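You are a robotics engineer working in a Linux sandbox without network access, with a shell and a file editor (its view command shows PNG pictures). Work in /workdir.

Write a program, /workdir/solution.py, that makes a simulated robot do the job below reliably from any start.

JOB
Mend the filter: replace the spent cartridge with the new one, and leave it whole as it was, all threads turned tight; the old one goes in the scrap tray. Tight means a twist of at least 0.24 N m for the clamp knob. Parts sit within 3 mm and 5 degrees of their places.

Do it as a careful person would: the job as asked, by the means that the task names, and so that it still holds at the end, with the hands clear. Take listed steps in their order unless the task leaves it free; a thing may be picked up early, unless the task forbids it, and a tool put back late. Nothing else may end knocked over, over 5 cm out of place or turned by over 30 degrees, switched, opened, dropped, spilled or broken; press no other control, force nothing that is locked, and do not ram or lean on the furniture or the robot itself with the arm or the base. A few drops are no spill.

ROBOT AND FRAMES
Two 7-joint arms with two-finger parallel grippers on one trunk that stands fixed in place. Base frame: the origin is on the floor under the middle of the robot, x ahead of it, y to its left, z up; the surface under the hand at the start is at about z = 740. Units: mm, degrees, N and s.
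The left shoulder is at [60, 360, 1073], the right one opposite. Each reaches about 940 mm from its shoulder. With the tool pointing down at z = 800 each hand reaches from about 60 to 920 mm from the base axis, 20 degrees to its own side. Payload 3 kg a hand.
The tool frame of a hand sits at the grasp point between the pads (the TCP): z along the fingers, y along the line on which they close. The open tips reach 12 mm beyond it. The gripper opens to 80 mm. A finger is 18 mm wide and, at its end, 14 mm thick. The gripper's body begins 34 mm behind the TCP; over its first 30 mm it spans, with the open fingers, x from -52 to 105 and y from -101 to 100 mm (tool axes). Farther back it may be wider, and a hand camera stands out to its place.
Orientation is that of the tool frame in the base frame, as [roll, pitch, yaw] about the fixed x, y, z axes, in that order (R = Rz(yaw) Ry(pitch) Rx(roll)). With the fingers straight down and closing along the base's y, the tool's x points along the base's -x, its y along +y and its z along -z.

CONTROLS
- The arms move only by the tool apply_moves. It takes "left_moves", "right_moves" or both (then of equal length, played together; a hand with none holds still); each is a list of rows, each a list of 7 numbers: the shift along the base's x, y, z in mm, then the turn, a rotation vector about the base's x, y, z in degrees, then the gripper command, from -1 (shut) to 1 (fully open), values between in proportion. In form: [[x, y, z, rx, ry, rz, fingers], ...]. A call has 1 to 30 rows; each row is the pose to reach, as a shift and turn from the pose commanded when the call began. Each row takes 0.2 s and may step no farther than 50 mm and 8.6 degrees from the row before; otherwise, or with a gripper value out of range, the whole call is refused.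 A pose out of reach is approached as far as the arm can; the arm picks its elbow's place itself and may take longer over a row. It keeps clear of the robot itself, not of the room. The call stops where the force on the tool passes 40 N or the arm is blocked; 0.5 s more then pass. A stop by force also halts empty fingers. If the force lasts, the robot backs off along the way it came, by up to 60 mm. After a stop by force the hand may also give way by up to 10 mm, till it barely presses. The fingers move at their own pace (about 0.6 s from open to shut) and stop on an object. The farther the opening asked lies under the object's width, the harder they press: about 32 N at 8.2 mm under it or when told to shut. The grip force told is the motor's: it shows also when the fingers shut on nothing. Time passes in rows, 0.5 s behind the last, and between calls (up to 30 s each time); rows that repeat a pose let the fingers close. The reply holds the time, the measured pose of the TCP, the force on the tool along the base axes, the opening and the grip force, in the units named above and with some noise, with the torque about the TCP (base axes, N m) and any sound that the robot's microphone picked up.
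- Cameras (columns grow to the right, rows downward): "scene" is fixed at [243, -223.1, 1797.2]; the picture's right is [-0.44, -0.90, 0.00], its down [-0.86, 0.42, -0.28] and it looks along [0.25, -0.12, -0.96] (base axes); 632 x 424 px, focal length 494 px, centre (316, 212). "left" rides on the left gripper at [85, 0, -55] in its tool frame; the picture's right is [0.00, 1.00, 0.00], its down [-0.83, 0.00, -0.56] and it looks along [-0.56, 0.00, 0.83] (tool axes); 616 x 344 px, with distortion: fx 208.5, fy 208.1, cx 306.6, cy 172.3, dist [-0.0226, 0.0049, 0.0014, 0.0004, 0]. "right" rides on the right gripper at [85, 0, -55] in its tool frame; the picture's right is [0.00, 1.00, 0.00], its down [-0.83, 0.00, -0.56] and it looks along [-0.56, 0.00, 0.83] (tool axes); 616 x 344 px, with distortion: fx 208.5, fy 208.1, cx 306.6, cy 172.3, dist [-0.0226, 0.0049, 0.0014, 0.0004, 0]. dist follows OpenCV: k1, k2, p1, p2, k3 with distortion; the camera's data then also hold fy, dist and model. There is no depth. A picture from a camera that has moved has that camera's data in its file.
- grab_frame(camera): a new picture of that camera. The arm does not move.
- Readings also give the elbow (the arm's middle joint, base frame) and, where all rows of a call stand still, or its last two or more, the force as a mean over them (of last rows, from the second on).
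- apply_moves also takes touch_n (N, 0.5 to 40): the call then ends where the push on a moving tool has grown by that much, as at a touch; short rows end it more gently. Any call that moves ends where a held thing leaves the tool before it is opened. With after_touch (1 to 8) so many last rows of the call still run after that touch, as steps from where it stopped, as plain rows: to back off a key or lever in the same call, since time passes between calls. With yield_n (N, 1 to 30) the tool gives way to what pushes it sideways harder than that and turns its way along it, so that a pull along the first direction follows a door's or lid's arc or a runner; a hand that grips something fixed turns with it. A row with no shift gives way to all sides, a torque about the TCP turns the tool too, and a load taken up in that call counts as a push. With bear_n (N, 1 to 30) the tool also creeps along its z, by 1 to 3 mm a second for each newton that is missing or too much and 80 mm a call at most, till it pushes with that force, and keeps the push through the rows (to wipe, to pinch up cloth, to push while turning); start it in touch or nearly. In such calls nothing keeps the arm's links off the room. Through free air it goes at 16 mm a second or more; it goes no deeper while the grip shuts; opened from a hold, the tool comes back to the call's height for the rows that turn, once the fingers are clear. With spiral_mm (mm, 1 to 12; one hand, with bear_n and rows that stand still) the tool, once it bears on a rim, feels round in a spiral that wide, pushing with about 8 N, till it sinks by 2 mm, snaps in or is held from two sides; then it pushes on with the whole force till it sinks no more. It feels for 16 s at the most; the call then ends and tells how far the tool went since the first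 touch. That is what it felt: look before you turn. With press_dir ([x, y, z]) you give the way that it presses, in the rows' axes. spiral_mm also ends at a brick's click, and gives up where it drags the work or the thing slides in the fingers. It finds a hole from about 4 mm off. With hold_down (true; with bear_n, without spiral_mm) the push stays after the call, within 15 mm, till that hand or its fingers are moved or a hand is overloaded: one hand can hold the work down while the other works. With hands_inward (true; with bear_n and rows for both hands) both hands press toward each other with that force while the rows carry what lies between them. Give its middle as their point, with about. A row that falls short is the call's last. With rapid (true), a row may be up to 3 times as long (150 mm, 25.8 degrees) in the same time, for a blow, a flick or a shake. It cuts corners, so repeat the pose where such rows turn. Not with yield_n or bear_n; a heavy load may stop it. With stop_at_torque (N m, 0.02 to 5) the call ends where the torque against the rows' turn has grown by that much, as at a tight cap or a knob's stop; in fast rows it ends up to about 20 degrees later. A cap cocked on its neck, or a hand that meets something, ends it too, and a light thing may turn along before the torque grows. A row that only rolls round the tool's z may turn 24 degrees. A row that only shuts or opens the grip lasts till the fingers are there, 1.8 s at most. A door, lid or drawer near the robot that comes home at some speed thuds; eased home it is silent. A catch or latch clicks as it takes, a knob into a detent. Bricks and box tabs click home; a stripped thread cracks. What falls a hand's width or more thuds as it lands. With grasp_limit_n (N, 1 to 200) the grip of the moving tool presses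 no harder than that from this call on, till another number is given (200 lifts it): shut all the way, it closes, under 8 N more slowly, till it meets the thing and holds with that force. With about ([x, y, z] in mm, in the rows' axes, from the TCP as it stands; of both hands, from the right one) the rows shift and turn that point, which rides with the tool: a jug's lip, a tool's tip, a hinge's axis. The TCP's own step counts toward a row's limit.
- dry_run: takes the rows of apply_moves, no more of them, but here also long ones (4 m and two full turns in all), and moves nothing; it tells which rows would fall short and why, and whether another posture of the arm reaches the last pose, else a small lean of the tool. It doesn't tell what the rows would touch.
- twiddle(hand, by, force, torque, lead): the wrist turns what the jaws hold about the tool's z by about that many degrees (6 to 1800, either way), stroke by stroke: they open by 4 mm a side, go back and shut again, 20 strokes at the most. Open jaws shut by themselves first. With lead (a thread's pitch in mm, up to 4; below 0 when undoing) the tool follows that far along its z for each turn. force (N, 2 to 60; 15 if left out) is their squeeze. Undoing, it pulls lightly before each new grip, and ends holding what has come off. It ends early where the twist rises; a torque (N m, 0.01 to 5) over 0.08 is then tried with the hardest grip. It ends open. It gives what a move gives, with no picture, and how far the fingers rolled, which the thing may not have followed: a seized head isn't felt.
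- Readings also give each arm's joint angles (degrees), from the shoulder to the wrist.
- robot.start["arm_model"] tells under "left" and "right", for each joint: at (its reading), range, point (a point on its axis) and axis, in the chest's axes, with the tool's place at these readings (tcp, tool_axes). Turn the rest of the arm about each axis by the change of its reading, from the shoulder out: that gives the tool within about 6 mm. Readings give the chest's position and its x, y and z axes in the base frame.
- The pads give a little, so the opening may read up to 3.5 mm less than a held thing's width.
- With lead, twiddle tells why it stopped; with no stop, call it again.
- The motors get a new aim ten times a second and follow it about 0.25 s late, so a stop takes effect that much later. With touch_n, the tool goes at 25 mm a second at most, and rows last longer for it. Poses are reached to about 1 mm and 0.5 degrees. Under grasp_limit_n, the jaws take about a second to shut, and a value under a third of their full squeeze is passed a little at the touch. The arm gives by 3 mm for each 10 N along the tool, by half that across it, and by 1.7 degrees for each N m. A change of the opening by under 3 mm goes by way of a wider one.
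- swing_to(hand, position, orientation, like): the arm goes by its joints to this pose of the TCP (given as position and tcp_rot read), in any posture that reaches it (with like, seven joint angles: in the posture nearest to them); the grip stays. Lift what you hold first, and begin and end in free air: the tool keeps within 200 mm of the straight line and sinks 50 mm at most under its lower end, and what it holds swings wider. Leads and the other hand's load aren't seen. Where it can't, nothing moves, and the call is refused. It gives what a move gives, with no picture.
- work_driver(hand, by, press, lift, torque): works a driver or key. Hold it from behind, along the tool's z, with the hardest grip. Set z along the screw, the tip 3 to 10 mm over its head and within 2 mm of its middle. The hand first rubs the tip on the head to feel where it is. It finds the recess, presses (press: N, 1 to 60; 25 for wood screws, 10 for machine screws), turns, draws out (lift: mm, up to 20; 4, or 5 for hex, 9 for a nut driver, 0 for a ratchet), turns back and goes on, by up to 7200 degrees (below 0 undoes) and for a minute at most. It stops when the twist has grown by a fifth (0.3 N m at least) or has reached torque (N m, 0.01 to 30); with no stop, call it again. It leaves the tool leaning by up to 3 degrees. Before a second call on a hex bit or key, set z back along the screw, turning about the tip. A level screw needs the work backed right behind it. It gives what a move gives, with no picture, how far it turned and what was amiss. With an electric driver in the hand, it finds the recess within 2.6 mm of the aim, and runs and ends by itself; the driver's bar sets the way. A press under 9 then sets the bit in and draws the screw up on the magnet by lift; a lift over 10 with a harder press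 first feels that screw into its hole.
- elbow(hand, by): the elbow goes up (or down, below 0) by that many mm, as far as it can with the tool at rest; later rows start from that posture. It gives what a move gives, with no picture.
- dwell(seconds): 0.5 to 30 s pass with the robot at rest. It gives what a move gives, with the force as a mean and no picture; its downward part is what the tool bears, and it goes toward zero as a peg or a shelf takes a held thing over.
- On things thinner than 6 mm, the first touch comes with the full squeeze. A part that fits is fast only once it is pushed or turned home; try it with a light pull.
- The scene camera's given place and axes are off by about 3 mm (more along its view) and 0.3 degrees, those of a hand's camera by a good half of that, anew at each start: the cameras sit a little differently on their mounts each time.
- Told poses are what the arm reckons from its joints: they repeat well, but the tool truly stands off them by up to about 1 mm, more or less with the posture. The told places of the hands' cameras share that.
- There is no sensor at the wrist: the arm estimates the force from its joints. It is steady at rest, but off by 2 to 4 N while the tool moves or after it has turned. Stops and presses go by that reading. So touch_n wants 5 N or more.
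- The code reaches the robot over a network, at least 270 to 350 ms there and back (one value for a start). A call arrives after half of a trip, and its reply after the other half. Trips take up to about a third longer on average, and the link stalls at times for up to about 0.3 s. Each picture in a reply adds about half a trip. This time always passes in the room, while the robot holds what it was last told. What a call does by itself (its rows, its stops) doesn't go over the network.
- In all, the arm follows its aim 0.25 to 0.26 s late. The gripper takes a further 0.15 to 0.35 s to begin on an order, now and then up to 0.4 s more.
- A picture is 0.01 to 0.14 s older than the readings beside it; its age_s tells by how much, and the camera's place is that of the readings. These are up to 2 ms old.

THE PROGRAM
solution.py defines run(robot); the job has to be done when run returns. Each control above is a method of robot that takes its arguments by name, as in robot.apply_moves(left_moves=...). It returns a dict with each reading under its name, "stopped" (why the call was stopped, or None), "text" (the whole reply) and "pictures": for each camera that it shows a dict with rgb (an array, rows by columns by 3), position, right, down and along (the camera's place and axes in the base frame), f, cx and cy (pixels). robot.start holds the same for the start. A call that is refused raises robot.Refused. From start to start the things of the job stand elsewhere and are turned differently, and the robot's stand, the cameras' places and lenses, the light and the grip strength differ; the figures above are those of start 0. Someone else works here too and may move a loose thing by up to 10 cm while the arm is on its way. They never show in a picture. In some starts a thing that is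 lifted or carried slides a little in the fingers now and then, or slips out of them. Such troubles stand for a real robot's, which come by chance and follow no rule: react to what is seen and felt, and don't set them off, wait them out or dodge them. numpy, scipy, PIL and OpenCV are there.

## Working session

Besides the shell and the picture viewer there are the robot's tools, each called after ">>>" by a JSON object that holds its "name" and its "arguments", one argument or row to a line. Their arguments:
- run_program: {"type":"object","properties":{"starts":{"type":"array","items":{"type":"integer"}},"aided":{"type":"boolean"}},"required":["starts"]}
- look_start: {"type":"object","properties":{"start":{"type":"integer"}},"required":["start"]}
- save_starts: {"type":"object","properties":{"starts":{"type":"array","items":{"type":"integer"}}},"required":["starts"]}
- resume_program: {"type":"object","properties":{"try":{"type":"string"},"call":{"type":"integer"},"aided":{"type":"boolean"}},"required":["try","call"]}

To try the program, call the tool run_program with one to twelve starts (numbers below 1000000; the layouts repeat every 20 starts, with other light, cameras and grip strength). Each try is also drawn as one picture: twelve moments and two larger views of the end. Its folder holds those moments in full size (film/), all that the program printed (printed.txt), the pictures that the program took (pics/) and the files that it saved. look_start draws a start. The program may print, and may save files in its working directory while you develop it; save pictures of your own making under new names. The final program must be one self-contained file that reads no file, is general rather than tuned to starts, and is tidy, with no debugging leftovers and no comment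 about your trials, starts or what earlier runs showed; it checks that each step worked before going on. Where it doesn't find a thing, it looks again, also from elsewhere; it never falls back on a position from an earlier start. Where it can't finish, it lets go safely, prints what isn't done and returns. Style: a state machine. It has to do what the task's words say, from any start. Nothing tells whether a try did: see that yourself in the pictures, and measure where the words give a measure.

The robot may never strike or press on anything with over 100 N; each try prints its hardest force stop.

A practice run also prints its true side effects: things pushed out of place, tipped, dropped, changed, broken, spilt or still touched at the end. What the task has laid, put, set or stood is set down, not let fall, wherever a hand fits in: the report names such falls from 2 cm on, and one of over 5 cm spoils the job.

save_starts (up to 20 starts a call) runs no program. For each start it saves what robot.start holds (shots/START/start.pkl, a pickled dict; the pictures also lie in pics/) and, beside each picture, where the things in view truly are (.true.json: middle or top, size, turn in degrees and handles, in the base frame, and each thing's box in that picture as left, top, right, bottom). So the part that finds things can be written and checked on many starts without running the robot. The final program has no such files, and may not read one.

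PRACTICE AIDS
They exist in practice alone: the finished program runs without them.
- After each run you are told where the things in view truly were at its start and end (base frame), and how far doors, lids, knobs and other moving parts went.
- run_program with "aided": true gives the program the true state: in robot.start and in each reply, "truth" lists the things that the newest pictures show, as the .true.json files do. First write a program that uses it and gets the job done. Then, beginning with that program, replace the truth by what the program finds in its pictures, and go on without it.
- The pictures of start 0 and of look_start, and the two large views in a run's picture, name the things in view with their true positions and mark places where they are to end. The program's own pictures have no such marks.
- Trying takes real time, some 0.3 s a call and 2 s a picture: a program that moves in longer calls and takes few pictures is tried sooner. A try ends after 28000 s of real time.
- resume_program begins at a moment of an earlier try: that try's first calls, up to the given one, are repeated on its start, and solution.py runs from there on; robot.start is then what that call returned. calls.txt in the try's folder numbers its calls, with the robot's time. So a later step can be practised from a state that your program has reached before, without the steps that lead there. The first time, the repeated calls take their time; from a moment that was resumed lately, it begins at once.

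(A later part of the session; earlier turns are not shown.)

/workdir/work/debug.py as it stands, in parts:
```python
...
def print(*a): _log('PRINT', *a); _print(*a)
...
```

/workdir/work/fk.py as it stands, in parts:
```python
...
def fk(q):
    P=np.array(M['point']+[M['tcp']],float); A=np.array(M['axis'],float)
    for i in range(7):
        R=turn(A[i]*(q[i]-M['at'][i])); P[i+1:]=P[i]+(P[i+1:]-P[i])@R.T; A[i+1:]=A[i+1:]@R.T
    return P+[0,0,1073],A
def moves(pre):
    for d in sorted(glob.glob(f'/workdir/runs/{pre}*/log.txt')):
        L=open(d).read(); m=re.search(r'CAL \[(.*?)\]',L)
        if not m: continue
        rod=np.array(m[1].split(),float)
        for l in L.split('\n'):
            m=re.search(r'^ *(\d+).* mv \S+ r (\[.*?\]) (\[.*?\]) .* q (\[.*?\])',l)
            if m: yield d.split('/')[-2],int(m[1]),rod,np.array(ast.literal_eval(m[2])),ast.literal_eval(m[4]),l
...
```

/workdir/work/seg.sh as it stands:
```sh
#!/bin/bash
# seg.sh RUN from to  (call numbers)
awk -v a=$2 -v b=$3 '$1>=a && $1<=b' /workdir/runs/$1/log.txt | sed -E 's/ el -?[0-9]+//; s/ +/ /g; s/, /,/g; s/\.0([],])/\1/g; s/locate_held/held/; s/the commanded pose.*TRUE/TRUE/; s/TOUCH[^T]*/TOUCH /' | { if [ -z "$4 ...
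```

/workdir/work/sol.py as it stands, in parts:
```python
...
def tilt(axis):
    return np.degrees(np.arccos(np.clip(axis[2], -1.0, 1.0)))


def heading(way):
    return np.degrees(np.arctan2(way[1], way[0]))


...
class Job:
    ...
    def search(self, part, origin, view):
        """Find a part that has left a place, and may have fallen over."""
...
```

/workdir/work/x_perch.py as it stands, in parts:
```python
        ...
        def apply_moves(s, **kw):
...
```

```bash
cd /workdir && cat > solution.py <<'E'
import numpy as np
def run(robot):
    r=robot.start
    def show(tag,x): print(tag,x['right_position'],x['right_joint angles'],x['right_elbow'],x['stopped'],x['time'],[t for t in x['text'].split('\n') if not t.startswith(('left','right','chest'))])
    show('start',r)
    def sw(r,l):
        try:
            kw={} if l is None else dict(like=[float(v) for v in l])
            x=robot.swing_to(hand='right',position=list(r['right_position']),orientation=list(r['right_tcp_rot']),**kw)
            show('OK %s'%(l,),x); return x
        except robot.Refused as e:
            print('REF',l,e)
    x=sw(r,[0,-15,48,134,0,68,40])
    r=robot.elbow(hand='right',by=60); show('elbow',r)
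    x=sw(r,[0,-15,48,134,0,68,40]) or sw(r,[48,-20,0,134,0,68,40]) or sw(r,None)
E
```

```text
(no output)
```

>>> {"name": "resume_program", "arguments": {
  "try": "027_start9077",
  "call": 163,
  "aided": true
}}

```text
start 9077: the program ran to its end; ended at 334 s after 5 calls; force stops 0; side effects: filter new is still touched; picture: runs/029_start9077/film.png
truly, at the start (base frame, mm): new cartridge middle [363.0, -29.0, 790.0], turned -54.0 degrees; filter housing middle [440.0, -135.0, 837.0], turned -90.0 degrees; clamp knob middle [440.0, -135.0, 916.0], turned -90.0 degrees; scrap tray top [355.0, -325.0, 744.0], turned 62.0 degrees; ball washer middle [315.0, 164.0, 745.0], turned 90.0 degrees; seal ring middle [380.0, 164.0, 744.0], turned 90.0 degrees; brass collar middle [445.0, 164.0, 746.0], turned 90.0 degrees; scrap tray middle [355.0, -325.0, 757.0], turned -118.0 degrees; ball washer middle [315.0, 222.0, 745.0], turned 90.0 degrees; seal ring middle [380.0, 222.0, 744.0], turned 90.0 degrees; tap bonnet middle [510.0, 164.0, 755.0], turned 90.0 degrees; brass collar middle [445.0, 222.0, 746.0], turned 90.0 degrees; tap bonnet middle [510.0, 222.0, 755.0], turned 90.0 degrees
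truly, at the end (base frame, mm): new cartridge middle [358.0, -41.0, 1082.0], turned -54.0 degrees; pressure disc middle [545.0, -383.0, 746.0], turned -82.0 degrees; filter housing middle [513.0, 2.0, 807.0], turned -90.0 degrees; clamp knob middle [528.0, -271.0, 751.0], turned 180.0 degrees; spent cartridge middle [353.0, -323.0, 794.0], turned -90.0 degrees; scrap tray top [355.0, -325.0, 744.0], turned 62.0 degrees; seal ring middle [380.0, 164.0, 744.0], turned 90.0 degrees; ball washer middle [315.0, 164.0, 745.0], turned 90.0 degrees
start [362.8, -28.3, 1091.2] [-73.6, 30.9, 127.7, 133.9, -25.9, 68.2, 68.6] [155.9, -456.0, 1370.0] None 329.3 ['time: 329.3']
REF [0, -15, 48, 134, 0, 68, 40] it found no way there; nothing moved
elbow [362.6, -28.0, 1090.8] [-106.8, 19.7, 156.3, 134.9, -8.6, 63.3, 54.6] [80.9, -403.3, 1396.1] None 331.5 ['time: 331.5']
REF [0, -15, 48, 134, 0, 68, 40] it found no way there; nothing moved
REF [48, -20, 0, 134, 0, 68, 40] it found no way there; nothing moved
OK None [357.3, -40.6, 1138.6] [-81.1, 31.9, 136.3, 130.7, -22.2, 74.5, 66.1] [134.1, -466.0, 1372.9] stopped (right hand): the arm was blocked; the commanded pose is now the measured one 334.3 ['time: 334.3', 'the right forearm leant on something, up to 52 N', 'stops so far: 1', 'stopped (right hand): the arm was blocked; the commanded pose is now the measured one']
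```

```bash
cd /workdir && cat > solution.py <<'E'
import numpy as np
def run(robot):
    r=robot.start
    def show(tag,x): print(tag,x['right_position'],x['right_joint angles'],x['right_elbow'],x['stopped'],x['time'],[t for t in x['text'].split('\n') if not t.startswith(('left','right','chest'))])
    def sw(r,l):
        try:
            kw={} if l is None else dict(like=[float(v) for v in l])
            x=robot.swing_to(hand='right',position=list(r['right_position']),orientation=list(r['right_tcp_rot']),**kw)
            show('OK %s'%(l,),x); return x
        except robot.Refused as e:
            print('REF',l,e)
    r=robot.elbow(hand='right',by=100); show('elbow',r)
    for k in range(4):
        r=robot.apply_moves(right_moves=[[137/8*s,-107/8*s,0,0,0,0,-1] for s in (1,2)]); show('mv',r)
    q=r['right_joint angles']
    x=sw(r,[0,q[1],27,q[3],0,q[5],q[6]])
E
```

```text
(no output)
```

>>> {"name": "resume_program", "arguments": {
  "try": "027_start9077",
  "call": 163
}}

```text
start 9077: the program ran to its end; ended at 337 s after 6 calls; force stops 0; side effects: filter new is still touched; picture: runs/030_start9077/film.png
truly, at the start (base frame, mm): new cartridge middle [363.0, -29.0, 790.0], turned -54.0 degrees; filter housing middle [440.0, -135.0, 837.0], turned -90.0 degrees; clamp knob middle [440.0, -135.0, 916.0], turned -90.0 degrees; scrap tray top [355.0, -325.0, 744.0], turned 62.0 degrees; ball washer middle [315.0, 164.0, 745.0], turned 90.0 degrees; seal ring middle [380.0, 164.0, 744.0], turned 90.0 degrees; brass collar middle [445.0, 164.0, 746.0], turned 90.0 degrees; scrap tray middle [355.0, -325.0, 757.0], turned -118.0 degrees; ball washer middle [315.0, 222.0, 745.0], turned 90.0 degrees; seal ring middle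 [380.0, 222.0, 744.0], turned 90.0 degrees; tap bonnet middle [510.0, 164.0, 755.0], turned 90.0 degrees; brass collar middle [445.0, 222.0, 746.0], turned 90.0 degrees; tap bonnet middle [510.0, 222.0, 755.0], turned 90.0 degrees
truly, at the end (base frame, mm): new cartridge middle [499.0, -136.0, 1035.0], turned -54.0 degrees; pressure disc middle [545.0, -383.0, 746.0], turned -82.0 degrees; filter housing middle [513.0, 2.0, 807.0], turned -90.0 degrees; clamp knob middle [528.0, -271.0, 751.0], turned 180.0 degrees; spent cartridge middle [353.0, -323.0, 794.0], turned -90.0 degrees; water filter leaflet middle [739.0, -282.0, 873.0], turned -84.0 degrees; scrap tray middle [355.0, -325.0, 757.0], turned -118.0 degrees; tap bonnet middle [510.0, 164.0, 755.0], turned 90.0 degrees
elbow [362.6, -28.0, 1090.8] [-106.5, 19.7, 156.0, 134.9, -8.7, 63.3, 54.7] [81.9, -404.3, 1396.1] None 331.1 ['time: 331.1']
mv [397.0, -55.2, 1091.2] [-101.6, 20.6, 146.5, 133.8, -12.3, 63.9, 52.1] [95.1, -415.0, 1392.9] None 332.4 ['time: 332.4']
mv [431.2, -81.8, 1090.9] [-98.6, 20.7, 138.9, 132.1, -14.7, 64.4, 48.6] [105.9, -420.9, 1391.0] None 333.7 ['time: 333.7']
mv [465.2, -108.2, 1091.0] [-98.6, 19.1, 134.2, 129.7, -14.9, 64.5, 43.7] [110.8, -416.9, 1390.1] None 335.0 ['time: 335.0']
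mv [499.4, -135.5, 1090.9] [-99.9, 16.0, 130.4, 126.8, -13.3, 64.2, 37.4] [116.2, -405.8, 1391.0] None 336.3 ['time: 336.3']
REF [0, 16.0, 27, 126.8, 0, 64.2, 37.4] it found no way there; nothing moved
```

```bash
cd /workdir && cat > solution.py <<'E'
import numpy as np
def run(robot):
    r=robot.start
    def show(tag,x): print(tag,x['right_position'],x['right_joint angles'],x['right_elbow'],x['stopped'],x['time'],[t for t in x['text'].split('\n') if not t.startswith(('left','right','chest','time'))])
    def sw(r,l,d=(0,0,0)):
        try:
            kw={} if l is None else dict(like=[float(v) for v in l])
            x=robot.swing_to(hand='right',position=list(map(float,np.add(r['right_position'],d))),orientation=list(r['right_tcp_rot']),**kw)
            show('OK %s %s'%(l,d),x); return x
        except robot.Refused as e:
            print('REF',l,d,e)
    print([ (j['range']) for j in robot.start['arm_model']['right']['joints']] if 'arm_model' in robot.start else '')
    r=robot.elbow(hand='right',by=100); show('elbow',r)
    r=robot.apply_moves(right_moves=[[137/8*s,-107/8*s,0,0,0,0,-1] for s in range(1,9)]); show('mv',r)
    q=r['right_joint angles']
    x=sw(r,[0,-10,27,q[3],0,q[5],q[6]]) or sw(r,[27,-10,0,q[3],0,q[5],q[6]]) or sw(r,[-50,0,77,q[3],0,q[5],q[6]]) or sw(r,[0,-10,27,q[3],0,q[5],q[6]],(0,100,0))
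    if x: return
    r=robot.apply_moves(right_moves=[[8*s,135/8*s,0,0,0,0,-1] for s in range(1,9)]); show('mv',r)
    r=robot.elbow(hand='right',by=100); show('elbow',r)
    q=r['right_joint angles']
    x=sw(r,[0,q[1],35,q[3],0,q[5],q[6]])
E
```

```text
(no output)
```

>>> {"name": "resume_program", "arguments": {
  "try": "027_start9077",
  "call": 163
}}

```text
start 9077: the program crashed; ended at 329 s after 0 calls; force stops 0; side effects: filter new is still touched; picture: runs/031_start9077/film.png
truly, at the start (base frame, mm): new cartridge middle [363.0, -29.0, 790.0], turned -54.0 degrees; filter housing middle [440.0, -135.0, 837.0], turned -90.0 degrees; clamp knob middle [440.0, -135.0, 916.0], turned -90.0 degrees; scrap tray top [355.0, -325.0, 744.0], turned 62.0 degrees; ball washer middle [315.0, 164.0, 745.0], turned 90.0 degrees; seal ring middle [380.0, 164.0, 744.0], turned 90.0 degrees; brass collar middle [445.0, 164.0, 746.0], turned 90.0 degrees; scrap tray middle [355.0, -325.0, 757.0], turned -118.0 degrees; ball washer middle [315.0, 222.0, 745.0], turned 90.0 degrees; seal ring middle [380.0, 222.0, 744.0], turned 90.0 degrees; tap bonnet middle [510.0, 164.0, 755.0], turned 90.0 degrees; brass collar middle [445.0, 222.0, 746.0], turned 90.0 degrees; tap bonnet middle [510.0, 222.0, 755.0], turned 90.0 degrees
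truly, at the end (base frame, mm): new cartridge middle [363.0, -29.0, 1035.0], turned -54.0 degrees; pressure disc middle [545.0, -383.0, 746.0], turned -82.0 degrees; filter housing middle [513.0, 2.0, 807.0], turned -90.0 degrees; clamp knob middle [528.0, -271.0, 751.0], turned 180.0 degrees; spent cartridge middle [353.0, -323.0, 794.0], turned -90.0 degrees; scrap tray top [355.0, -325.0, 744.0], turned 62.0 degrees; seal ring middle [380.0, 164.0, 744.0], turned 90.0 degrees; ball washer middle [315.0, 164.0, 745.0], turned 90.0 degrees; brass collar middle [445.0, 164.0, 746.0], turned 90.0 degrees; tap bonnet middle [510.0, 164.0, 755.0], turned 90.0 degrees; seal ring middle [380.0, 222.0, 744.0], turned 90.0 degrees; ball washer middle [315.0, 222.0, 745.0], turned 90.0 degrees; brass collar middle [445.0, 222.0, 746.0], turned 90.0 degrees; tap bonnet middle [510.0, 222.0, 755.0], turned 90.0 degrees
Traceback (most recent call last):
  File "solution.py", line 12, in run
    print([ (j['range']) for j in robot.start['arm_model']['right']['joints']] if 'arm_model' in robot.start else '')
                                  ~~~~~~~~~~~~~~~~~~~~~~~~~~~~~~~~~^^^^^^^^^^
KeyError: 'joints'
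```

```bash
cd /workdir && sed -i "/arm_model/d" solution.py
```

```text
(no output)
```

>>> {"name": "resume_program", "arguments": {
  "try": "027_start9077",
  "call": 163,
  "aided": true
}}

```text
start 9077: the program ran to its end; ended at 340 s after 9 calls; force stops 0; side effects: filter new is still touched; picture: runs/032_start9077/film.png
truly, at the start (base frame, mm): new cartridge middle [363.0, -29.0, 790.0], turned -54.0 degrees; filter housing middle [440.0, -135.0, 837.0], turned -90.0 degrees; clamp knob middle [440.0, -135.0, 916.0], turned -90.0 degrees; scrap tray top [355.0, -325.0, 744.0], turned 62.0 degrees; ball washer middle [315.0, 164.0, 745.0], turned 90.0 degrees; seal ring middle [380.0, 164.0, 744.0], turned 90.0 degrees; brass collar middle [445.0, 164.0, 746.0], turned 90.0 degrees; scrap tray middle [355.0, -325.0, 757.0], turned -118.0 degrees; ball washer middle [315.0, 222.0, 745.0], turned 90.0 degrees; seal ring middle [380.0, 222.0, 744.0], turned 90.0 degrees; tap bonnet middle [510.0, 164.0, 755.0], turned 90.0 degrees; brass collar middle [445.0, 222.0, 746.0], turned 90.0 degrees; tap bonnet middle [510.0, 222.0, 755.0], turned 90.0 degrees
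truly, at the end (base frame, mm): new cartridge middle [564.0, -1.0, 1035.0], turned -54.0 degrees; pressure disc middle [545.0, -383.0, 746.0], turned -82.0 degrees; filter housing middle [513.0, 2.0, 807.0], turned -90.0 degrees; clamp knob middle [528.0, -271.0, 751.0], turned 180.0 degrees; spent cartridge middle [353.0, -323.0, 794.0], turned -90.0 degrees; tap bonnet middle [510.0, 164.0, 755.0], turned 90.0 degrees; brass collar middle [445.0, 164.0, 746.0], turned 90.0 degrees; drip grille middle [602.0, 197.0, 751.0], turned -90.0 degrees; tap bonnet middle [510.0, 222.0, 755.0], turned 90.0 degrees; beer tap leaflet middle [789.0, 220.0, 873.0], turned -90.0 degrees; water filter leaflet middle [739.0, -282.0, 873.0], turned -84.0 degrees; seal ring middle [380.0, 164.0, 744.0], turned 90.0 degrees; brass collar middle [445.0, 222.0, 746.0], turned 90.0 degrees; tap bonnet middle [510.0, 280.0, 755.0], turned 90.0 degrees
elbow [362.6, -28.0, 1090.8] [-106.5, 19.7, 156.0, 134.9, -8.7, 63.3, 54.7] [81.9, -404.3, 1396.1] None 331.1 []
mv [500.0, -135.5, 1091.0] [-100.0, 15.9, 130.3, 126.7, -13.1, 64.2, 37.3] [116.1, -405.0, 1391.9] None 333.6 []
REF [0, -10, 27, 126.7, 0, 64.2, 37.3] (0, 0, 0) it found no way there; nothing moved
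REF [27, -10, 0, 126.7, 0, 64.2, 37.3] (0, 0, 0) it found no way there; nothing moved
REF [-50, 0, 77, 126.7, 0, 64.2, 37.3] (0, 0, 0) it found no way there; nothing moved
REF [0, -10, 27, 126.7, 0, 64.2, 37.3] (0, 100, 0) it found no way there; nothing moved
mv [563.8, -0.0, 1090.9] [-99.9, -17.1, 130.0, 100.2, 14.1, 69.2, 26.3] [146.9, -228.9, 1359.0] None 337.6 []
elbow [563.5, 0.3, 1091.3] [-118.6, -12.9, 151.7, 100.6, 6.8, 68.0, 31.1] [162.0, -255.0, 1365.0] None 339.3 []
REF [0, -12.9, 35, 100.6, 0, 68.0, 31.1] (0, 0, 0) it found no way there; nothing moved
```

```bash
cd /workdir && cat > solution.py <<'E'
import numpy as np
def run(robot):
    r=robot.start
    def show(tag,x): print(tag,x['right_position'],x['right_joint angles'],x['right_elbow'],x['stopped'],x['time'],[t for t in x['text'].split('\n') if not t.startswith(('left','right','chest','time'))])
    def sw(r,l,d=(0,0,0),o=None):
        try:
            kw={} if l is None else dict(like=[float(v) for v in l])
            x=robot.swing_to(hand='right',position=list(map(float,np.add(r['right_position'],d))),orientation=o or list(r['right_tcp_rot']),**kw)
            show('OK %s %s'%(l,d),x); return x
        except robot.Refused as e:
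            print('REF',l,d,e)
    print(r['left_position'],r['left_elbow'],r['left_joint angles'])
    r=robot.elbow(hand='right',by=100); show('elbow',r)
    r=robot.apply_moves(right_moves=[[137/8*s,-50/8*s,0,0,0,0,-1] for s in range(1,9)]); show('mv',r)
    q=r['right_joint angles']
    r=sw(r,q,(10,0,0)) or r
    for k in range(4):
        q=np.array(r['right_joint angles'])+[25,0,-25,0,0,0,0]
        r=sw(r,q.tolist()) or r
    r=robot.apply_moves(right_moves=[[0,0,20*s,0,0,0,-1] for s in range(1,4)]); show('mv',r)
    q=r['right_joint angles']
    x=sw(r,[0,q[1],30,q[3],0,q[5],q[6]])
E
```

```text
(no output)
```

>>> {"name": "resume_program", "arguments": {
  "try": "027_start9077",
  "call": 163,
  "aided": true
}}

```text
start 9077: the program ran to its end; ended at 342 s after 9 calls; force stops 0; side effects: filter new is still touched; picture: runs/033_start9077/film.png
truly, at the start (base frame, mm): new cartridge middle [363.0, -29.0, 790.0], turned -54.0 degrees; filter housing middle [440.0, -135.0, 837.0], turned -90.0 degrees; clamp knob middle [440.0, -135.0, 916.0], turned -90.0 degrees; scrap tray top [355.0, -325.0, 744.0], turned 62.0 degrees; ball washer middle [315.0, 164.0, 745.0], turned 90.0 degrees; seal ring middle [380.0, 164.0, 744.0], turned 90.0 degrees; brass collar middle [445.0, 164.0, 746.0], turned 90.0 degrees; scrap tray middle [355.0, -325.0, 757.0], turned -118.0 degrees; ball washer middle [315.0, 222.0, 745.0], turned 90.0 degrees; seal ring middle [380.0, 222.0, 744.0], turned 90.0 degrees; tap bonnet middle [510.0, 164.0, 755.0], turned 90.0 degrees; brass collar middle [445.0, 222.0, 746.0], turned 90.0 degrees; tap bonnet middle [510.0, 222.0, 755.0], turned 90.0 degrees
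truly, at the end (base frame, mm): new cartridge middle [510.0, -80.0, 1095.0], turned -48.0 degrees; pressure disc middle [545.0, -383.0, 746.0], turned -82.0 degrees; filter housing middle [513.0, 2.0, 807.0], turned -90.0 degrees; clamp knob middle [528.0, -271.0, 751.0], turned 180.0 degrees; spent cartridge middle [353.0, -323.0, 794.0], turned -90.0 degrees; water filter leaflet middle [739.0, -282.0, 873.0], turned -84.0 degrees
[340.5, 470.3, 1210.0] [-126.1, 479.9, 1313.0] [23.0, -55.2, -27.2, 137.6, -22.1, 94.1, 5.0]
elbow [362.6, -28.0, 1090.8] [-106.5, 19.7, 156.0, 134.9, -8.7, 63.3, 54.7] [81.9, -404.3, 1396.1] None 331.1 []
mv [500.0, -77.8, 1090.9] [-95.2, 8.1, 129.7, 121.5, -6.8, 63.8, 37.8] [124.1, -358.0, 1392.9] None 333.6 []
OK [-95.2, 8.1, 129.7, 121.5, -6.8, 63.8, 37.8] (10, 0, 0) [509.7, -77.8, 1091.0] [-94.9, 6.1, 128.4, 120.0, -5.2, 63.8, 36.0] [125.9, -347.9, 1393.0] None 334.9 []
OK [-69.9, 6.1, 103.4, 120.0, -5.2, 63.8, 36.0] (0, 0, 0) [509.8, -78.3, 1091.1] [-70.6, 14.5, 107.0, 119.6, -15.1, 65.3, 43.4] [153.0, -386.0, 1385.0] None 336.6 []
OK [-45.599999999999994, 14.5, 82.0, 119.6, -15.1, 65.3, 43.4] (0, 0, 0) [509.7, -78.1, 1091.2] [-68.2, 16.6, 105.4, 119.5, -17.5, 65.8, 45.2] [160.1, -395.0, 1382.1] None 337.7 []
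OK [-43.2, 16.6, 80.4, 119.5, -17.5, 65.8, 45.2] (0, 0, 0) [510.0, -78.5, 1091.3] [-66.7, 18.4, 104.4, 119.4, -19.3, 66.4, 46.5] [164.9, -402.0, 1379.1] None 338.9 []
OK [-41.7, 18.4, 79.4, 119.4, -19.3, 66.4, 46.5] (0, 0, 0) [509.9, -78.3, 1091.3] [-66.7, 18.3, 104.4, 119.4, -19.3, 66.4, 46.5] [164.9, -402.0, 1379.1] None 339.9 []
mv [510.0, -78.8, 1151.4] [-69.2, 20.5, 109.9, 112.5, -19.8, 75.4, 47.1] [162.1, -411.0, 1379.1] None 341.4 []
REF [0, 20.5, 30, 112.5, 0, 75.4, 47.1] (0, 0, 0) it found no way there; nothing moved
```

```bash
cd /workdir && cat work/fk.py; cat > work/q1.py <<'E'
import re,glob,numpy as np
from fk import fk
np.set_printoptions(precision=0,suppress=True)
def stats(a,b):
    P=[fk(a+(b-a)*s) for s in np.linspace(0,1,21)]
    return P
for f in sorted(glob.glob('../runs/0[12]*/log.txt')):
    prev=None
    for l in open(f):
        m=re.search(r' mv (\S+) r .* gap (\S+) (\S+) q \[([^\]]*)\]',l)
        if not m: continue
        q=np.array(eval(m[4]),float)
        if m[1]=='swing_to' and prev is not None:
            print(f[8:-8],l.split()[0],'load' if float(m[3])>5 else '    ',prev,q)
        prev=q
E
cd work && python3 q1.py | tail -50
```

```text
from dev import *
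M=pickle.load(open('/workdir/shots/0/start.pkl','rb'))['arm_model']['right']
def fk(q):
    P=np.array(M['point']+[M['tcp']],float); A=np.array(M['axis'],float)
    for i in range(7):
        R=turn(A[i]*(q[i]-M['at'][i])); P[i+1:]=P[i]+(P[i+1:]-P[i])@R.T; A[i+1:]=A[i+1:]@R.T
    return P+[0,0,1073],A
def moves(pre):
    for d in sorted(glob.glob(f'/workdir/runs/{pre}*/log.txt')):
        L=open(d).read(); m=re.search(r'CAL \[(.*?)\]',L)
        if not m: continue
        rod=np.array(m[1].split(),float)
        for l in L.split('\n'):
            m=re.search(r'^ *(\d+).* mv \S+ r (\[.*?\]) (\[.*?\]) .* q (\[.*?\])',l)
            if m: yield d.split('/')[-2],int(m[1]),rod,np.array(ast.literal_eval(m[2])),ast.literal_eval(m[4]),l
if __name__=='__main__':
    rows=[]
    for run,n,rod,p,q,l in moves('0[12]'):
        if p[2]>880: continue
        P,A=fk(q); W=P[5]; u=unit(W-P[6]+107*A[6]); 
        d=at(rod,917)-W
        rel=(heading(u)-heading(np.array([60,-360])-p[:2])+180)%360-180
        lean=tilt(-A[6])
        rows.append((rel,lean,p[2]))
        if np.linalg.norm(d)<105 or 'leant' in l: print(run,n,p.round(),'lean %.0f rel %.0f'%(lean,rel),'rod from wrist: u %.0f a6 %.0f z %.0f'%(d@u,d@A[5],d@A[6]),'LEANT' if 'leant' in l else '')
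    r=np.array(rows)
    print(np.percentile(r[(r[:,1]<5)&(r[:,2]<765),0],[0,2,10,50,90,98,100]))
    print(np.percentile(r[(r[:,1]>5)&(r[:,2]<800),0],[0,2,10,50,90,98,100]))
019_start33 103 load [ 89.   7. -53. 121.   7.  55.  63.] [ 26.   4.  12. 121.  -1.  54.  68.]
021_start36 207      [-42.   3.  64. 128.  -4.  50.  24.] [ -5.   2.  26. 128.  -1.  50.  22.]
021_start36 214      [-56. -66.  43. 171.  41.  73. -49.] [-25. -53.  10. 173.   9.  59. -24.]
021_start37 6      [ 13. -21.  38. 127.  13.  70.  44.] [  9. -22.  41. 127.  16.  71.  42.]
021_start37 102 load [ 38. -20.  -6. 135.  -2.  65.  32.] [  4. -22.  24. 135.  10.  65.  22.]
021_start37 172 load [ 15. -20.  14. 136.   5.  63.  26.] [  6. -21.  23. 136.   9.  64.  23.]
021_start37 221      [-31.  -1.  62. 131.   2.  50.  30.] [-14.  -1.  45. 131.   1.  50.  30.]
021_start38 312 load [ 64.  13. -36. 116.   9.  54.  84.] [  4.  12.  27. 116.  -6.  53.  94.]
022_start48 308      [ 35.   2. -10. 128.   0.  50.  25.] [ 15.   2.  11. 127.  -1.  50.  26.]
022_start51 82 load [-40. -12.  54. 138.  13.  50.  20.] [ -5.  -8.  19. 138.   3.  49.  27.]
022_start52 5      [ 18.  -6.  28. 116.   3.  69.  45.] [  2.  -7.  43. 116.   5.  70.  43.]
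022_start57 136 load [ 13. -20.  17. 136.   6.  63.  25.] [  5. -21.  24. 136.   9.  64.  23.]
023_start61 130 load [ 29.  -4.  -4. 120.   0.  64.  25.] [  1.  -4.  23. 120.   2.  64.  24.]
023_start62 6      [ 15.  -6.  30. 116.   3.  69.  44.] [  1.  -7.  43. 116.   5.  70.  42.]
023_start63 5      [ 14. -22.  37. 128.  14.  71.  44.] [  9. -24.  41. 128.  16.  71.  42.]
023_start63 145 load [ 48. -20. -16. 136.  -6.  64.  35.] [  6. -21.  22. 136.   9.  64.  23.]
023_start63 214 load [ 46.   2.  -7. 111.   0.  66.  39.] [  7.   3.  33. 111.  -2.  66.  40.]
023_start67 5      [ 15.  -6.  31. 116.   3.  69.  44.] [  5.  -7.  39. 116.   5.  70.  43.]
023_start67 133 load [ 25.  -4.   0. 120.   0.  64.  25.] [ 11.  -4.  14. 120.   1.  64.  24.]
023_start68 339      [ 29.   2.  -4. 128.   0.  50.  25.] [  6.   2.  19. 128.  -1.  50.  26.]
024_start51 81 load [-41. -13.  54. 138.  13.  51.  20.] [ -7.  -8.  22. 138.   4.  49.  27.]
024_start51 148      [-29.  23.  22. 100. -10.  59.  -4.] [ -5.  22.  -6. 100.   2.  58. -12.]
024_start59 157      [ -80.   18.   78.  124.  -22.   54. -139.] [ -16.    4.   11.  125.   -1.   51. -154.]
025_start51 81 load [-40. -12.  54. 138.  13.  50.  20.] [ -6.  -8.  20. 138.   4.  49.  27.]
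025_start57 163 load [  8. -20.  20. 136.   8.  64.  24.] [  6. -21.  23. 136.   9.  64.  23.]
025_start57 193      [-26.   0.  62. 120.   0.  61.  36.] [-26.   0.  62. 120.   0.  61.  36.]
025_start57 196      [-27.  -1.  61. 124.   2.  57.  33.] [-27.  -1.  61. 124.   1.  57.  33.]
025_start57 200      [-22.   9.  60. 124. -10.  52.  43.] [  1.   6.  36. 124.  -4.  51.  39.]
025_start57 245 load [140. -28. -78. 120. -30.  69.  92.] [ 25.  -4.  28. 122.   2.  62.  68.]
026_start54 359      [-34.   6.  64. 126.  -8.  51.  35.] [ -4.   3.  33. 127.  -2.  51.  31.]
026_start57 147 load [ 12. -20.  17. 136.   6.  63.  25.] [  6. -21.  22. 136.   9.  64.  23.]
026_start57 177      [-26.   6.  64. 120.  -6.  58.  41.] [ -3.   4.  41. 120.  -3.  57.  38.]
026_start57 232      [-28. -24.  79. 134.  30.  54.  32.] [-13. -11.  66. 135.  13.  50.  44.]
026_start57 262      [-63. -29.  92. 126.  34.  58.  50.] [ 17.   2.  17. 128.  -1.  50.  76.]
026_start57 298      [ 18. -13.  12. 144.   4.  48.  28.] [  6. -14.  25. 144.   8.  48.  25.]
026_start57 451      [ 12. -13.  19. 144.   6.  48.  26.] [  8. -13.  22. 144.   7.  48.  26.]
027_start3071 116 load [-36.  17.  26. 108.  -9.  56.  -6.] [ -6.  16.  -6. 108.   2.  56. -13.]
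027_start9077 140 load [ 13. -20.  17. 136.   6.  63.  26.] [  5. -21.  24. 136.   9.  64.  23.]
027_start9077 169 load [-81.  31. 132. 132. -24.  71.  63.] [ 45. -20.  -1. 133.  -1.  67.  44.]
027_start9077 192      [ 22. -12. -10. 143.  -3.  48.  14.] [  1. -12.  10. 143.   2.  48.  10.]
```

```bash
cd /workdir/work && cat > q2.py <<'E'
from fk import *
np.set_printoptions(precision=0,suppress=True)
def st(a,b):
    a,b=np.array(a,float),np.array(b,float)
    R=[fk(a+(b-a)*s) for s in np.linspace(0,1,21)]
    T=np.array([r[0][-1] for r in R]); t=[tilt(-r[1][6]) if r[1][6][2]<0 else tilt(r[1][6]) for r in R]
    print(T[0],T[-1],'dev',np.linalg.norm(T-T[0],axis=1).max().round(),'sink',(T[0,2]-T[:,2].min()).round(),'rise',(T[:,2].max()-T[0,2]).round(),'tilt',round(max(t)),'mid',T[10], 'el',R[10][0][3])
print('ok')
st([-81,31,132,132,-24,71,63],[45,-20,-1,133,-1,67,44])
st([140,-28,-78,120,-30,69,92],[25,-4,28,122,2,62,68])
st([-80,18,78,124,-22,54,-139],[-16,4,11,125,-1,51,-154])
st([-63,-29,92,126,34,58,50],[17,2,17,128,-1,50,76])
print('ref')
st([-73.6,30.9,127.7,133.9,-25.9,68.2,68.6],[48,-20,0,134,0,64,48])
st([-73.6,30.9,127.7,133.9,-25.9,68.2,68.6],[10,-23,40,134,15,64,40])
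st([-106.5,19.7,156.0,134.9,-8.7,63.3,54.7],[48,-20,0,134,0,64,48])
st([-100.0,15.9,130.3,126.7,-13.1,64.2,37.3],[3,-11,24,127,5,64,24])
st([-118.6,-12.9,151.7,100.6,6.8,68.0,31.1],[5,12,33,100.6,-6,68,40])
st([-69.2,20.5,109.9,112.5,-19.8,75.4,47.1],[3,-3,29,113,2,74,32])
E
python3 q2.py
```

```text
ok
[ 383.  -53. 1116.] [ 381.  -54. 1117.] dev 170.0 sink 169.0 rise 1.0 tilt 24 mid [366. -63. 949.] el [ 144. -309. 1384.]
[ 377.   62. 1083.] [ 373.   63. 1075.] dev 97.0 sink 8.0 rise 96.0 tilt 10 mid [ 369.   48. 1177.] el [  93. -380. 1397.]
[ 602. -407.  999.] [ 601. -408.  998.] dev 37.0 sink 36.0 rise 0.0 tilt 5 mid [ 594. -405.  962.] el [ 182. -409. 1372.]
[500. -68. 996.] [499. -65. 996.] dev 90.0 sink 0.0 rise 90.0 tilt 8 mid [ 496.  -59. 1086.] el [  61. -288. 1391.]
ref
[ 363.  -29. 1091.] [ 360.  -26. 1113.] dev 156.0 sink 154.0 rise 23.0 tilt 23 mid [346. -44. 940.] el [ 141. -302. 1384.]
[ 363.  -29. 1091.] [ 332.    4. 1092.] dev 141.0 sink 137.0 rise 1.0 tilt 20 mid [328. -27. 954.] el [ 129. -306. 1388.]
[ 363.  -28. 1091.] [ 360.  -26. 1113.] dev 138.0 sink 137.0 rise 23.0 tilt 18 mid [355. -41. 955.] el [ 114. -298. 1389.]
[ 500. -136. 1091.] [ 492. -128. 1089.] dev 92.0 sink 91.0 rise 0.0 tilt 11 mid [ 490. -134. 1000.] el [ 141. -331. 1388.]
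[ 563.    1. 1091.] [ 563.   -1. 1105.] dev 124.0 sink 0.0 rise 123.0 tilt 11 mid [ 549.   -8. 1214.] el [ 126. -310. 1389.]
[ 510.  -79. 1152.] [ 505.  -74. 1123.] dev 84.0 sink 83.0 rise 0.0 tilt 10 mid [ 505.  -69. 1069.] el [ 166. -337. 1381.]
```

```bash
cd /workdir/work && cat > q3.py <<'E'
from fk import *
import itertools
rows=[]
for run,g in itertools.groupby(moves('02[1-7]'),key=lambda m:m[0]):
    g=list(g); i=0
    while i<len(g):
        j=i
        while j+1<len(g) and np.linalg.norm(g[j+1][3][:2]-g[i][3][:2])<8: j+=1
        zs=[m[3][2] for m in g[i:j+1]]
        if max(zs)-min(zs)>60 and zs[0]>940:
            b=heading(g[i][3][:2]-[60,-360]); off=[m[4][0]-b for m in g[i:j+1]]
            el=[int(re.search(r' el (-?\d+)',m[5])[1])-m[2][1] for m in g[i:j+1]]
            rows.append((off[0],off[int(np.argmax(np.abs(off)))],b,np.linalg.norm(g[i][3][:2]-[60,-360]),min(zs),min(el),run,g[i][1]))
        i=j+1
print(len(rows))
for r in sorted(rows):
    if abs(r[1])>60 or abs(r[0])>45: print('%4.0f -> %4.0f b %3.0f reach %3.0f z %3.0f el %4.0f %s %d'%r)
E
python3 q3.py
```

```text
811
-105 -> -113 b  31 reach 581 z 822 el   44 026_start57 252
 -97 ->  -97 b  -5 reach 543 z 957 el -184 024_start59 155
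 -72 ->  -72 b  -4 reach 632 z 767 el -200 024_start59 150
 -71 -> -117 b  48 reach 449 z 845 el -138 026_start57 161
 -70 -> -115 b  47 reach 449 z 845 el -131 025_start57 177
 -70 -> -117 b  48 reach 450 z 846 el -136 022_start57 150
 -66 -> -122 b  48 reach 448 z 846 el -322 027_start9077 154
 -65 ->  -75 b  47 reach 449 z 845 el -191 021_start37 186
 -60 ->   86 b  54 reach 526 z 767 el -248 025_start57 235
 -58 ->  -62 b  31 reach 514 z 956 el -200 021_start37 215
 -53 ->  -54 b  31 reach 513 z 956 el -193 021_start37 292
 -52 ->  -52 b  43 reach 510 z 757 el -173 023_start67 78
 -52 ->  -52 b  28 reach 566 z 761 el -224 021_start37 207
 -52 ->  -52 b  45 reach 539 z 845 el -124 023_start64 142
 -51 ->  -51 b  54 reach 534 z 768 el -159 025_start57 219
 -50 ->  -50 b  31 reach 513 z 956 el -191 021_start37 273
 -50 ->  -60 b  31 reach 441 z 884 el -195 022_start57 159
 -49 ->  -57 b  31 reach 442 z 884 el -193 021_start37 195
 -48 ->  -48 b  31 reach 513 z 957 el -190 021_start37 255
 -48 ->  -48 b  28 reach 567 z 760 el -215 021_start37 283
 -48 ->  -51 b  31 reach 442 z 891 el -186 022_start57 191
 -47 ->  -47 b  41 reach 500 z 765 el -172 022_start47 78
 -47 ->  -47 b  25 reach 506 z 756 el -110 027_start3071 77
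 -46 ->  -51 b  38 reach 579 z 856 el -186 022_start57 202
 -46 ->  -46 b  41 reach 500 z 756 el -173 022_start47 223
 -46 ->  -46 b  31 reach 514 z 956 el -189 021_start37 236
 -46 ->  -46 b  28 reach 567 z 759 el -211 021_start37 265
 -45 ->  -51 b  16 reach 444 z 859 el  -37 026_start54 342
 -34 ->  -99 b  12 reach 359 z 767 el   64 026_start59 254
   1 -> -106 b -20 reach 393 z 768 el  -14 026_start54 235
  21 -> -122 b  12 reach 360 z 775 el -119 026_start59 233
  46 ->   49 b -10 reach 477 z 853 el -136 021_start38 265
```

```bash
cd /workdir && cat > solution.py <<'E'
import numpy as np
def run(robot):
    r=robot.start
    def show(tag,x): print(tag,x['right_position'],x['right_joint angles'],x['right_elbow'],x['stopped'],x['time'],[t for t in x['text'].split('\n') if not t.startswith(('left','right','chest','time'))])
    def sw(r,l,d=(0,0,0),o=None):
        try:
            kw={} if l is None else dict(like=[float(v) for v in l])
            x=robot.swing_to(hand='right',position=list(map(float,np.add(r['right_position'],d))),orientation=o or list(r['right_tcp_rot']),**kw)
            show('OK %s %s'%(l,d),x); return x
        except robot.Refused as e:
            print('REF',l,d,e)
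    r=robot.elbow(hand='right',by=100); show('elbow',r)
    r=robot.apply_moves(right_moves=[[137/8*s,-12/8*s,0,0,0,0,-1] for s in range(1,9)]); show('mv',r)
    r=robot.elbow(hand='right',by=100); show('elbow',r)
    q=r['right_joint angles']
    r=sw(r,[0,q[1],36,q[3],0,q[5],q[6]]) or r
    r=robot.elbow(hand='right',by=100); show('elbow',r)
    r=robot.elbow(hand='right',by=100); show('elbow',r)
E
```

```text
(no output)
```

>>> {"name": "resume_program", "arguments": {
  "try": "027_start9077",
  "call": 163,
  "aided": true
}}

```text
start 9077: the program ran to its end; ended at 341 s after 6 calls; force stops 0; side effects: filter new is still touched; picture: runs/034_start9077/film.png
truly, at the start (base frame, mm): new cartridge middle [363.0, -29.0, 790.0], turned -54.0 degrees; filter housing middle [440.0, -135.0, 837.0], turned -90.0 degrees; clamp knob middle [440.0, -135.0, 916.0], turned -90.0 degrees; scrap tray top [355.0, -325.0, 744.0], turned 62.0 degrees; ball washer middle [315.0, 164.0, 745.0], turned 90.0 degrees; seal ring middle [380.0, 164.0, 744.0], turned 90.0 degrees; brass collar middle [445.0, 164.0, 746.0], turned 90.0 degrees; scrap tray middle [355.0, -325.0, 757.0], turned -118.0 degrees; ball washer middle [315.0, 222.0, 745.0], turned 90.0 degrees; seal ring middle [380.0, 222.0, 744.0], turned 90.0 degrees; tap bonnet middle [510.0, 164.0, 755.0], turned 90.0 degrees; brass collar middle [445.0, 222.0, 746.0], turned 90.0 degrees; tap bonnet middle [510.0, 222.0, 755.0], turned 90.0 degrees
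truly, at the end (base frame, mm): new cartridge middle [499.0, -40.0, 1036.0], turned -54.0 degrees; pressure disc middle [545.0, -383.0, 746.0], turned -82.0 degrees; filter housing middle [513.0, 2.0, 807.0], turned -90.0 degrees; clamp knob middle [528.0, -271.0, 751.0], turned 180.0 degrees; spent cartridge middle [353.0, -323.0, 794.0], turned -90.0 degrees; tap bonnet middle [510.0, 164.0, 755.0], turned 90.0 degrees; brass collar middle [445.0, 164.0, 746.0], turned 90.0 degrees; seal ring middle [380.0, 164.0, 744.0], turned 90.0 degrees; tap bonnet middle [510.0, 222.0, 755.0], turned 90.0 degrees; water filter leaflet middle [739.0, -282.0, 873.0], turned -84.0 degrees; drip grille middle [602.0, 197.0, 751.0], turned -90.0 degrees; brass collar middle [445.0, 222.0, 746.0], turned 90.0 degrees; ball washer middle [315.0, 164.0, 745.0], turned 90.0 degrees
elbow [362.6, -28.0, 1090.8] [-106.5, 19.7, 156.0, 134.9, -8.7, 63.3, 54.7] [81.9, -404.3, 1396.1] None 331.1 []
mv [499.8, -40.4, 1091.7] [-94.3, 2.4, 130.9, 117.3, -1.8, 64.1, 37.4] [125.1, -324.0, 1390.9] None 333.6 []
elbow [499.5, -40.1, 1091.2] [-94.3, 2.4, 130.9, 117.4, -1.9, 64.0, 37.5] [125.1, -324.0, 1390.9] None 334.8 []
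OK [0, 2.4, 36, 117.4, 0, 64.0, 37.5] (0, 0, 0) [499.3, -39.7, 1091.7] [-128.8, 1.7, 164.9, 117.4, -0.2, 64.0, 36.3] [121.1, -319.0, 1390.9] None 338.9 []
elbow [499.4, -39.6, 1091.6] [-128.8, 1.7, 164.9, 117.4, -0.2, 64.0, 36.3] [121.1, -319.0, 1390.9] None 340.0 []
elbow [499.4, -39.6, 1091.6] [-128.8, 1.7, 164.9, 117.4, -0.2, 64.0, 36.3] [121.1, -319.0, 1390.9] None 341.2 []
```

```bash
cd /workdir && W=260 work/seg.sh 027_start8076 222 246 q
```

```text
222 453.0 mv 6 r [489.7,-184,960.6] [179.9,-0.3,180] F [1.9,0.8,-2.8] gap 35.1 42.1 q [-6,-5,28,142,4,43,19] TRUE [490,-185,956] foot 945.0 tilt 0
223 453.0 pic #40 
223 453.0 held clamp knob foot [ 0. 0. 15.7] swing 0.0 roll 0.0 same 1 centre [ 489.77 -184.25 955.68] TRUE [490,-185,956] foot 945.0 tilt 0 
224 454.6 mv 1 r [490,-183.9,938.7] [179.9,-0.2,180] F [0.1,2.1,-0.6] gap 35.1 42.3 q [-6,-2,28,143,2,39,21] TRUE [490,-185,934] foot 923.0 tilt 0
225 456.8 mv 7 r [489.5,-184,929.2] [179.9,-0.2,180] F [-1.1,-2.1,-0.6] gap 35.1 42.0 q [-6,-1,28,143,1,38,21] TRUE [490,-185,924] foot 913.0 tilt 0
226 458.0 mv 3 r [489.8,-184.2,928] [179.9,-0.2,180] F [1.5,2.1,1.5] gap 35.1 41.7 q [-6,-1,28,143,1,38,22] stopped in row 2 TOUCH TRUE [490,-185,923] foot 912.0 tilt 0
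227 459.3 mv 1 r [489.8,-184.2,928] [179.9,-0.2,180] F [0.7,2.9,0.9] gap 50.0 0.1 q [-6,-1,28,143,1,38,22] 
227 459.3 STATE start_thread ('clamp knob','rod')
228 460.8 mv 1 r [489.8,-184.2,928] [179.9,-0.2,180] F [0.8,3.1,0.8] gap 45.9 0.1 q [-6,-1,28,143,1,38,22] 
229 463.4 mv 9 r [489.9,-183.9,927.6] [-179.8,-0.2,6] F [1,3.9,0.5] gap 45.9 0.1 q [-2,-1,24,144,1,37,-164] 
230 465.6 mv 1 r [490,-184.1,927.7] [-179.8,-0.2,5.5] F [3.4,3.8,1.3] gap 35.1 11.5 q [-2,-1,24,144,1,37,-164] 
231 468.8 mv 11 r [489.8,-184,926.7] [-180,0,113.2] F [-1.1,0.3,2.9] gap 34.8 11.9 q [-2,-1,24,144,1,37,89] 
232 470.2 mv 1 r [489.8,-184.1,926.7] [-179.9,-0.1,113.5] F [-0.6,0.6,1.9] gap 45.9 0.1 q [-2,-1,24,144,1,37,88] 
233 473.3 mv 11 r [489.7,-184.3,926.4] [-179.9,-0.1,6.1] F [2.8,4.2,-0.2] gap 45.9 0.0 q [3,-1,20,144,0,37,-164] 
234 475.4 mv 1 r [489.9,-184.1,926.4] [-179.9,-0.1,5.8] F [3.2,4.5,0.2] gap 34.8 12.7 q [3,-1,20,144,0,37,-164] 
235 478.5 mv 11 r [489.9,-184.1,925.6] [180,0,113.8] F [0,0.7,0.3] gap 34.8 11.4 q [3,0,20,144,0,37,88] 
236 480.1 mv 1 r [489.9,-184.1,925.5] [-180,0,114] F [1.8,0.4,2.3] gap 34.3 39.6 q [3,0,20,144,0,37,88] 
237 481.6 mv 3 r [489.9,-184.1,925.5] [-180,0,114] F [-1.8,-1.2,-0.6] gap 34.3 39.1 q [3,0,20,144,0,37,88] stopped in row 3 TOUCH 
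237 481.6 STATE run_down ('clamp knob','rod')
238 482.8 mv 1 r [490.3,-184,925.6] [179.8,0.1,114] F [-2,1,-2.8] gap 39.4 0.0 q [3,0,20,144,0,37,88] stops so far: 1,the hardest at 40 N | stopped in row 1 (right hand): the force on the tool passed its limit at 40 N (the readings are from after the stop); th
239 485.8 mv 11 r [490.3,-183.6,925.9] [179.8,0.1,6.8] F [0.5,4.3,-2.8] gap 46.2 0.0 q [6,0,17,143,0,37,-164] stops so far: 1,the hardest at 40 N 
240 488.0 mv 1 r [490.2,-183.9,925.7] [179.8,0.1,6.2] F [-1.2,3.4,-4.1] gap 34.8 11.9 q [5,0,17,143,0,37,-164] stops so far: 1,the hardest at 40 N 
241 491.1 mv 11 r [489.6,-183.5,925] [179.8,0.2,113.8] F [-4.8,1.1,-2.5] gap 34.8 11.4 q [6,0,17,144,0,36,89] stops so far: 1,the hardest at 40 N 
242 492.4 mv 1 r [490.2,-184.1,925] [179.8,0.2,114.2] F [-2.4,1.4,-2.1] gap 45.9 0.1 q [5,0,17,144,0,37,88] stops so far: 1,the hardest at 40 N 
243 495.5 mv 11 r [490.5,-183.7,924.7] [179.8,0.2,6.6] F [0.6,3.2,-1.1] gap 45.9 0.0 q [7,0,15,143,0,37,-164] stops so far: 1,the hardest at 40 N 
244 497.5 mv 1 r [490.6,-184.1,924.8] [179.7,0.2,6.1] F [-0.2,4.8,-3.4] gap 34.8 11.7 q [7,0,15,143,0,37,-164] stops so far: 1,the hardest at 40 N 
245 500.6 mv 11 r [489.5,-183.6,923.8] [179.9,0.2,113.9] F [-2.7,2.1,-0.7] gap 34.8 12.0 q [8,0,15,144,0,37,89] stops so far: 1,the hardest at 40 N 
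246 502.1 mv 1 r [490.1,-184,923.9] [179.9,0.2,114.4] F [0.7,1,-4.1] gap 45.9 0.0 q [7,0,15,144,0,37,88] stops so far: 1,the hardest at 40 N 
```

```bash
cd /workdir && cat > solution.py <<'E'
import numpy as np
def run(robot):
    r=robot.start
    def show(tag,x): print(tag,np.round(x['right_position']).tolist(),np.round(x['right_joint angles']).tolist(),x['stopped'],x['time'],[t for t in x['text'].split('\n') if not t.startswith(('left','right','chest','time'))])
    def sw(r,l,d=(0,0,0),o=None):
        try:
            kw={} if l is None else dict(like=[float(v) for v in l])
            x=robot.swing_to(hand='right',position=list(map(float,np.add(r['right_position'],d))),orientation=o or list(r['right_tcp_rot']),**kw)
            show('OK %s %s'%(l,d),x); return x
        except robot.Refused as e:
            print('REF',l,d,e); return r
    r=robot.elbow(hand='right',by=100)
    r=robot.apply_moves(right_moves=[[137/8*s,-12/8*s,0,0,0,0,-1] for s in range(1,9)]); show('mv',r)
    for a in (-60,-30,0,-94,36,-94,0,0,0,-94,10,-94,20):
        r=sw(r,[a,1,36-a,117,0,64,37])
E
```

```text
(no output)
```

>>> {"name": "resume_program", "arguments": {
  "try": "027_start9077",
  "call": 163,
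  "aided": true
}}

```text
start 9077: the program ran to its end; ended at 373 s after 15 calls; force stops 0; side effects: filter new is still touched; picture: runs/035_start9077/film.png
truly, at the start (base frame, mm): new cartridge middle [363.0, -29.0, 790.0], turned -54.0 degrees; filter housing middle [440.0, -135.0, 837.0], turned -90.0 degrees; clamp knob middle [440.0, -135.0, 916.0], turned -90.0 degrees; scrap tray top [355.0, -325.0, 744.0], turned 62.0 degrees; ball washer middle [315.0, 164.0, 745.0], turned 90.0 degrees; seal ring middle [380.0, 164.0, 744.0], turned 90.0 degrees; brass collar middle [445.0, 164.0, 746.0], turned 90.0 degrees; scrap tray middle [355.0, -325.0, 757.0], turned -118.0 degrees; ball washer middle [315.0, 222.0, 745.0], turned 90.0 degrees; seal ring middle [380.0, 222.0, 744.0], turned 90.0 degrees; tap bonnet middle [510.0, 164.0, 755.0], turned 90.0 degrees; brass collar middle [445.0, 222.0, 746.0], turned 90.0 degrees; tap bonnet middle [510.0, 222.0, 755.0], turned 90.0 degrees
truly, at the end (base frame, mm): new cartridge middle [500.0, -41.0, 1034.0], turned -46.0 degrees; pressure disc middle [545.0, -383.0, 746.0], turned -82.0 degrees; filter housing middle [513.0, 2.0, 807.0], turned -90.0 degrees; clamp knob middle [528.0, -271.0, 751.0], turned 180.0 degrees; spent cartridge middle [353.0, -323.0, 794.0], turned -90.0 degrees; tap bonnet middle [510.0, 164.0, 755.0], turned 90.0 degrees; brass collar middle [445.0, 164.0, 746.0], turned 90.0 degrees; seal ring middle [380.0, 164.0, 744.0], turned 90.0 degrees; tap bonnet middle [510.0, 222.0, 755.0], turned 90.0 degrees; water filter leaflet middle [739.0, -282.0, 873.0], turned -84.0 degrees; drip grille middle [602.0, 197.0, 751.0], turned -90.0 degrees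; brass collar middle [445.0, 222.0, 746.0], turned 90.0 degrees; ball washer middle [315.0, 164.0, 745.0], turned 90.0 degrees
mv [500.0, -40.0, 1092.0] [-94.0, 2.0, 131.0, 117.0, -2.0, 64.0, 37.0] None 333.6 []
OK [-60, 1, 96, 117, 0, 64, 37] (0, 0, 0) [500.0, -40.0, 1092.0] [-58.0, 14.0, 99.0, 117.0, -15.0, 66.0, 47.0] None 335.8 []
REF [-30, 1, 66, 117, 0, 64, 37] (0, 0, 0) it found no way there; nothing moved
OK [0, 1, 36, 117, 0, 64, 37] (0, 0, 0) [500.0, -40.0, 1092.0] [-1.0, -2.0, 37.0, 117.0, 2.0, 64.0, 35.0] None 339.3 []
OK [-94, 1, 130, 117, 0, 64, 37] (0, 0, 0) [500.0, -40.0, 1092.0] [95.0, -3.0, -58.0, 117.0, -2.0, 64.0, 38.0] None 342.9 []
OK [36, 1, 0, 117, 0, 64, 37] (0, 0, 0) [499.0, -40.0, 1092.0] [49.0, -2.0, -13.0, 118.0, 0.0, 64.0, 36.0] None 345.7 []
OK [-94, 1, 130, 117, 0, 64, 37] (0, 0, 0) [499.0, -40.0, 1091.0] [-83.0, 3.0, 120.0, 118.0, -3.0, 64.0, 38.0] None 350.6 []
OK [0, 1, 36, 117, 0, 64, 37] (0, 0, 0) [499.0, -40.0, 1092.0] [-10.0, -3.0, 45.0, 118.0, 2.0, 64.0, 34.0] None 354.2 []
OK [0, 1, 36, 117, 0, 64, 37] (0, 0, 0) [499.0, -40.0, 1092.0] [-10.0, -2.0, 45.0, 118.0, 2.0, 64.0, 34.0] None 355.6 []
OK [0, 1, 36, 117, 0, 64, 37] (0, 0, 0) [499.0, -40.0, 1092.0] [-10.0, -2.0, 45.0, 118.0, 2.0, 64.0, 34.0] None 357.0 []
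OK [-94, 1, 130, 117, 0, 64, 37] (0, 0, 0) [499.0, -40.0, 1091.0] [94.0, -3.0, -57.0, 118.0, -3.0, 64.0, 38.0] None 360.5 []
OK [10, 1, 26, 117, 0, 64, 37] (0, 0, 0) [500.0, -41.0, 1091.0] [32.0, -2.0, 4.0, 118.0, 1.0, 64.0, 36.0] None 363.9 []
OK [-94, 1, 130, 117, 0, 64, 37] (0, 0, 0) [500.0, -40.0, 1090.0] [-85.0, 3.0, 121.0, 117.0, -2.0, 64.0, 38.0] None 368.4 []
OK [20, 1, 16, 117, 0, 64, 37] (0, 0, 0) [500.0, -40.0, 1090.0] [5.0, -2.0, 31.0, 118.0, 2.0, 64.0, 35.0] None 372.6 []
```

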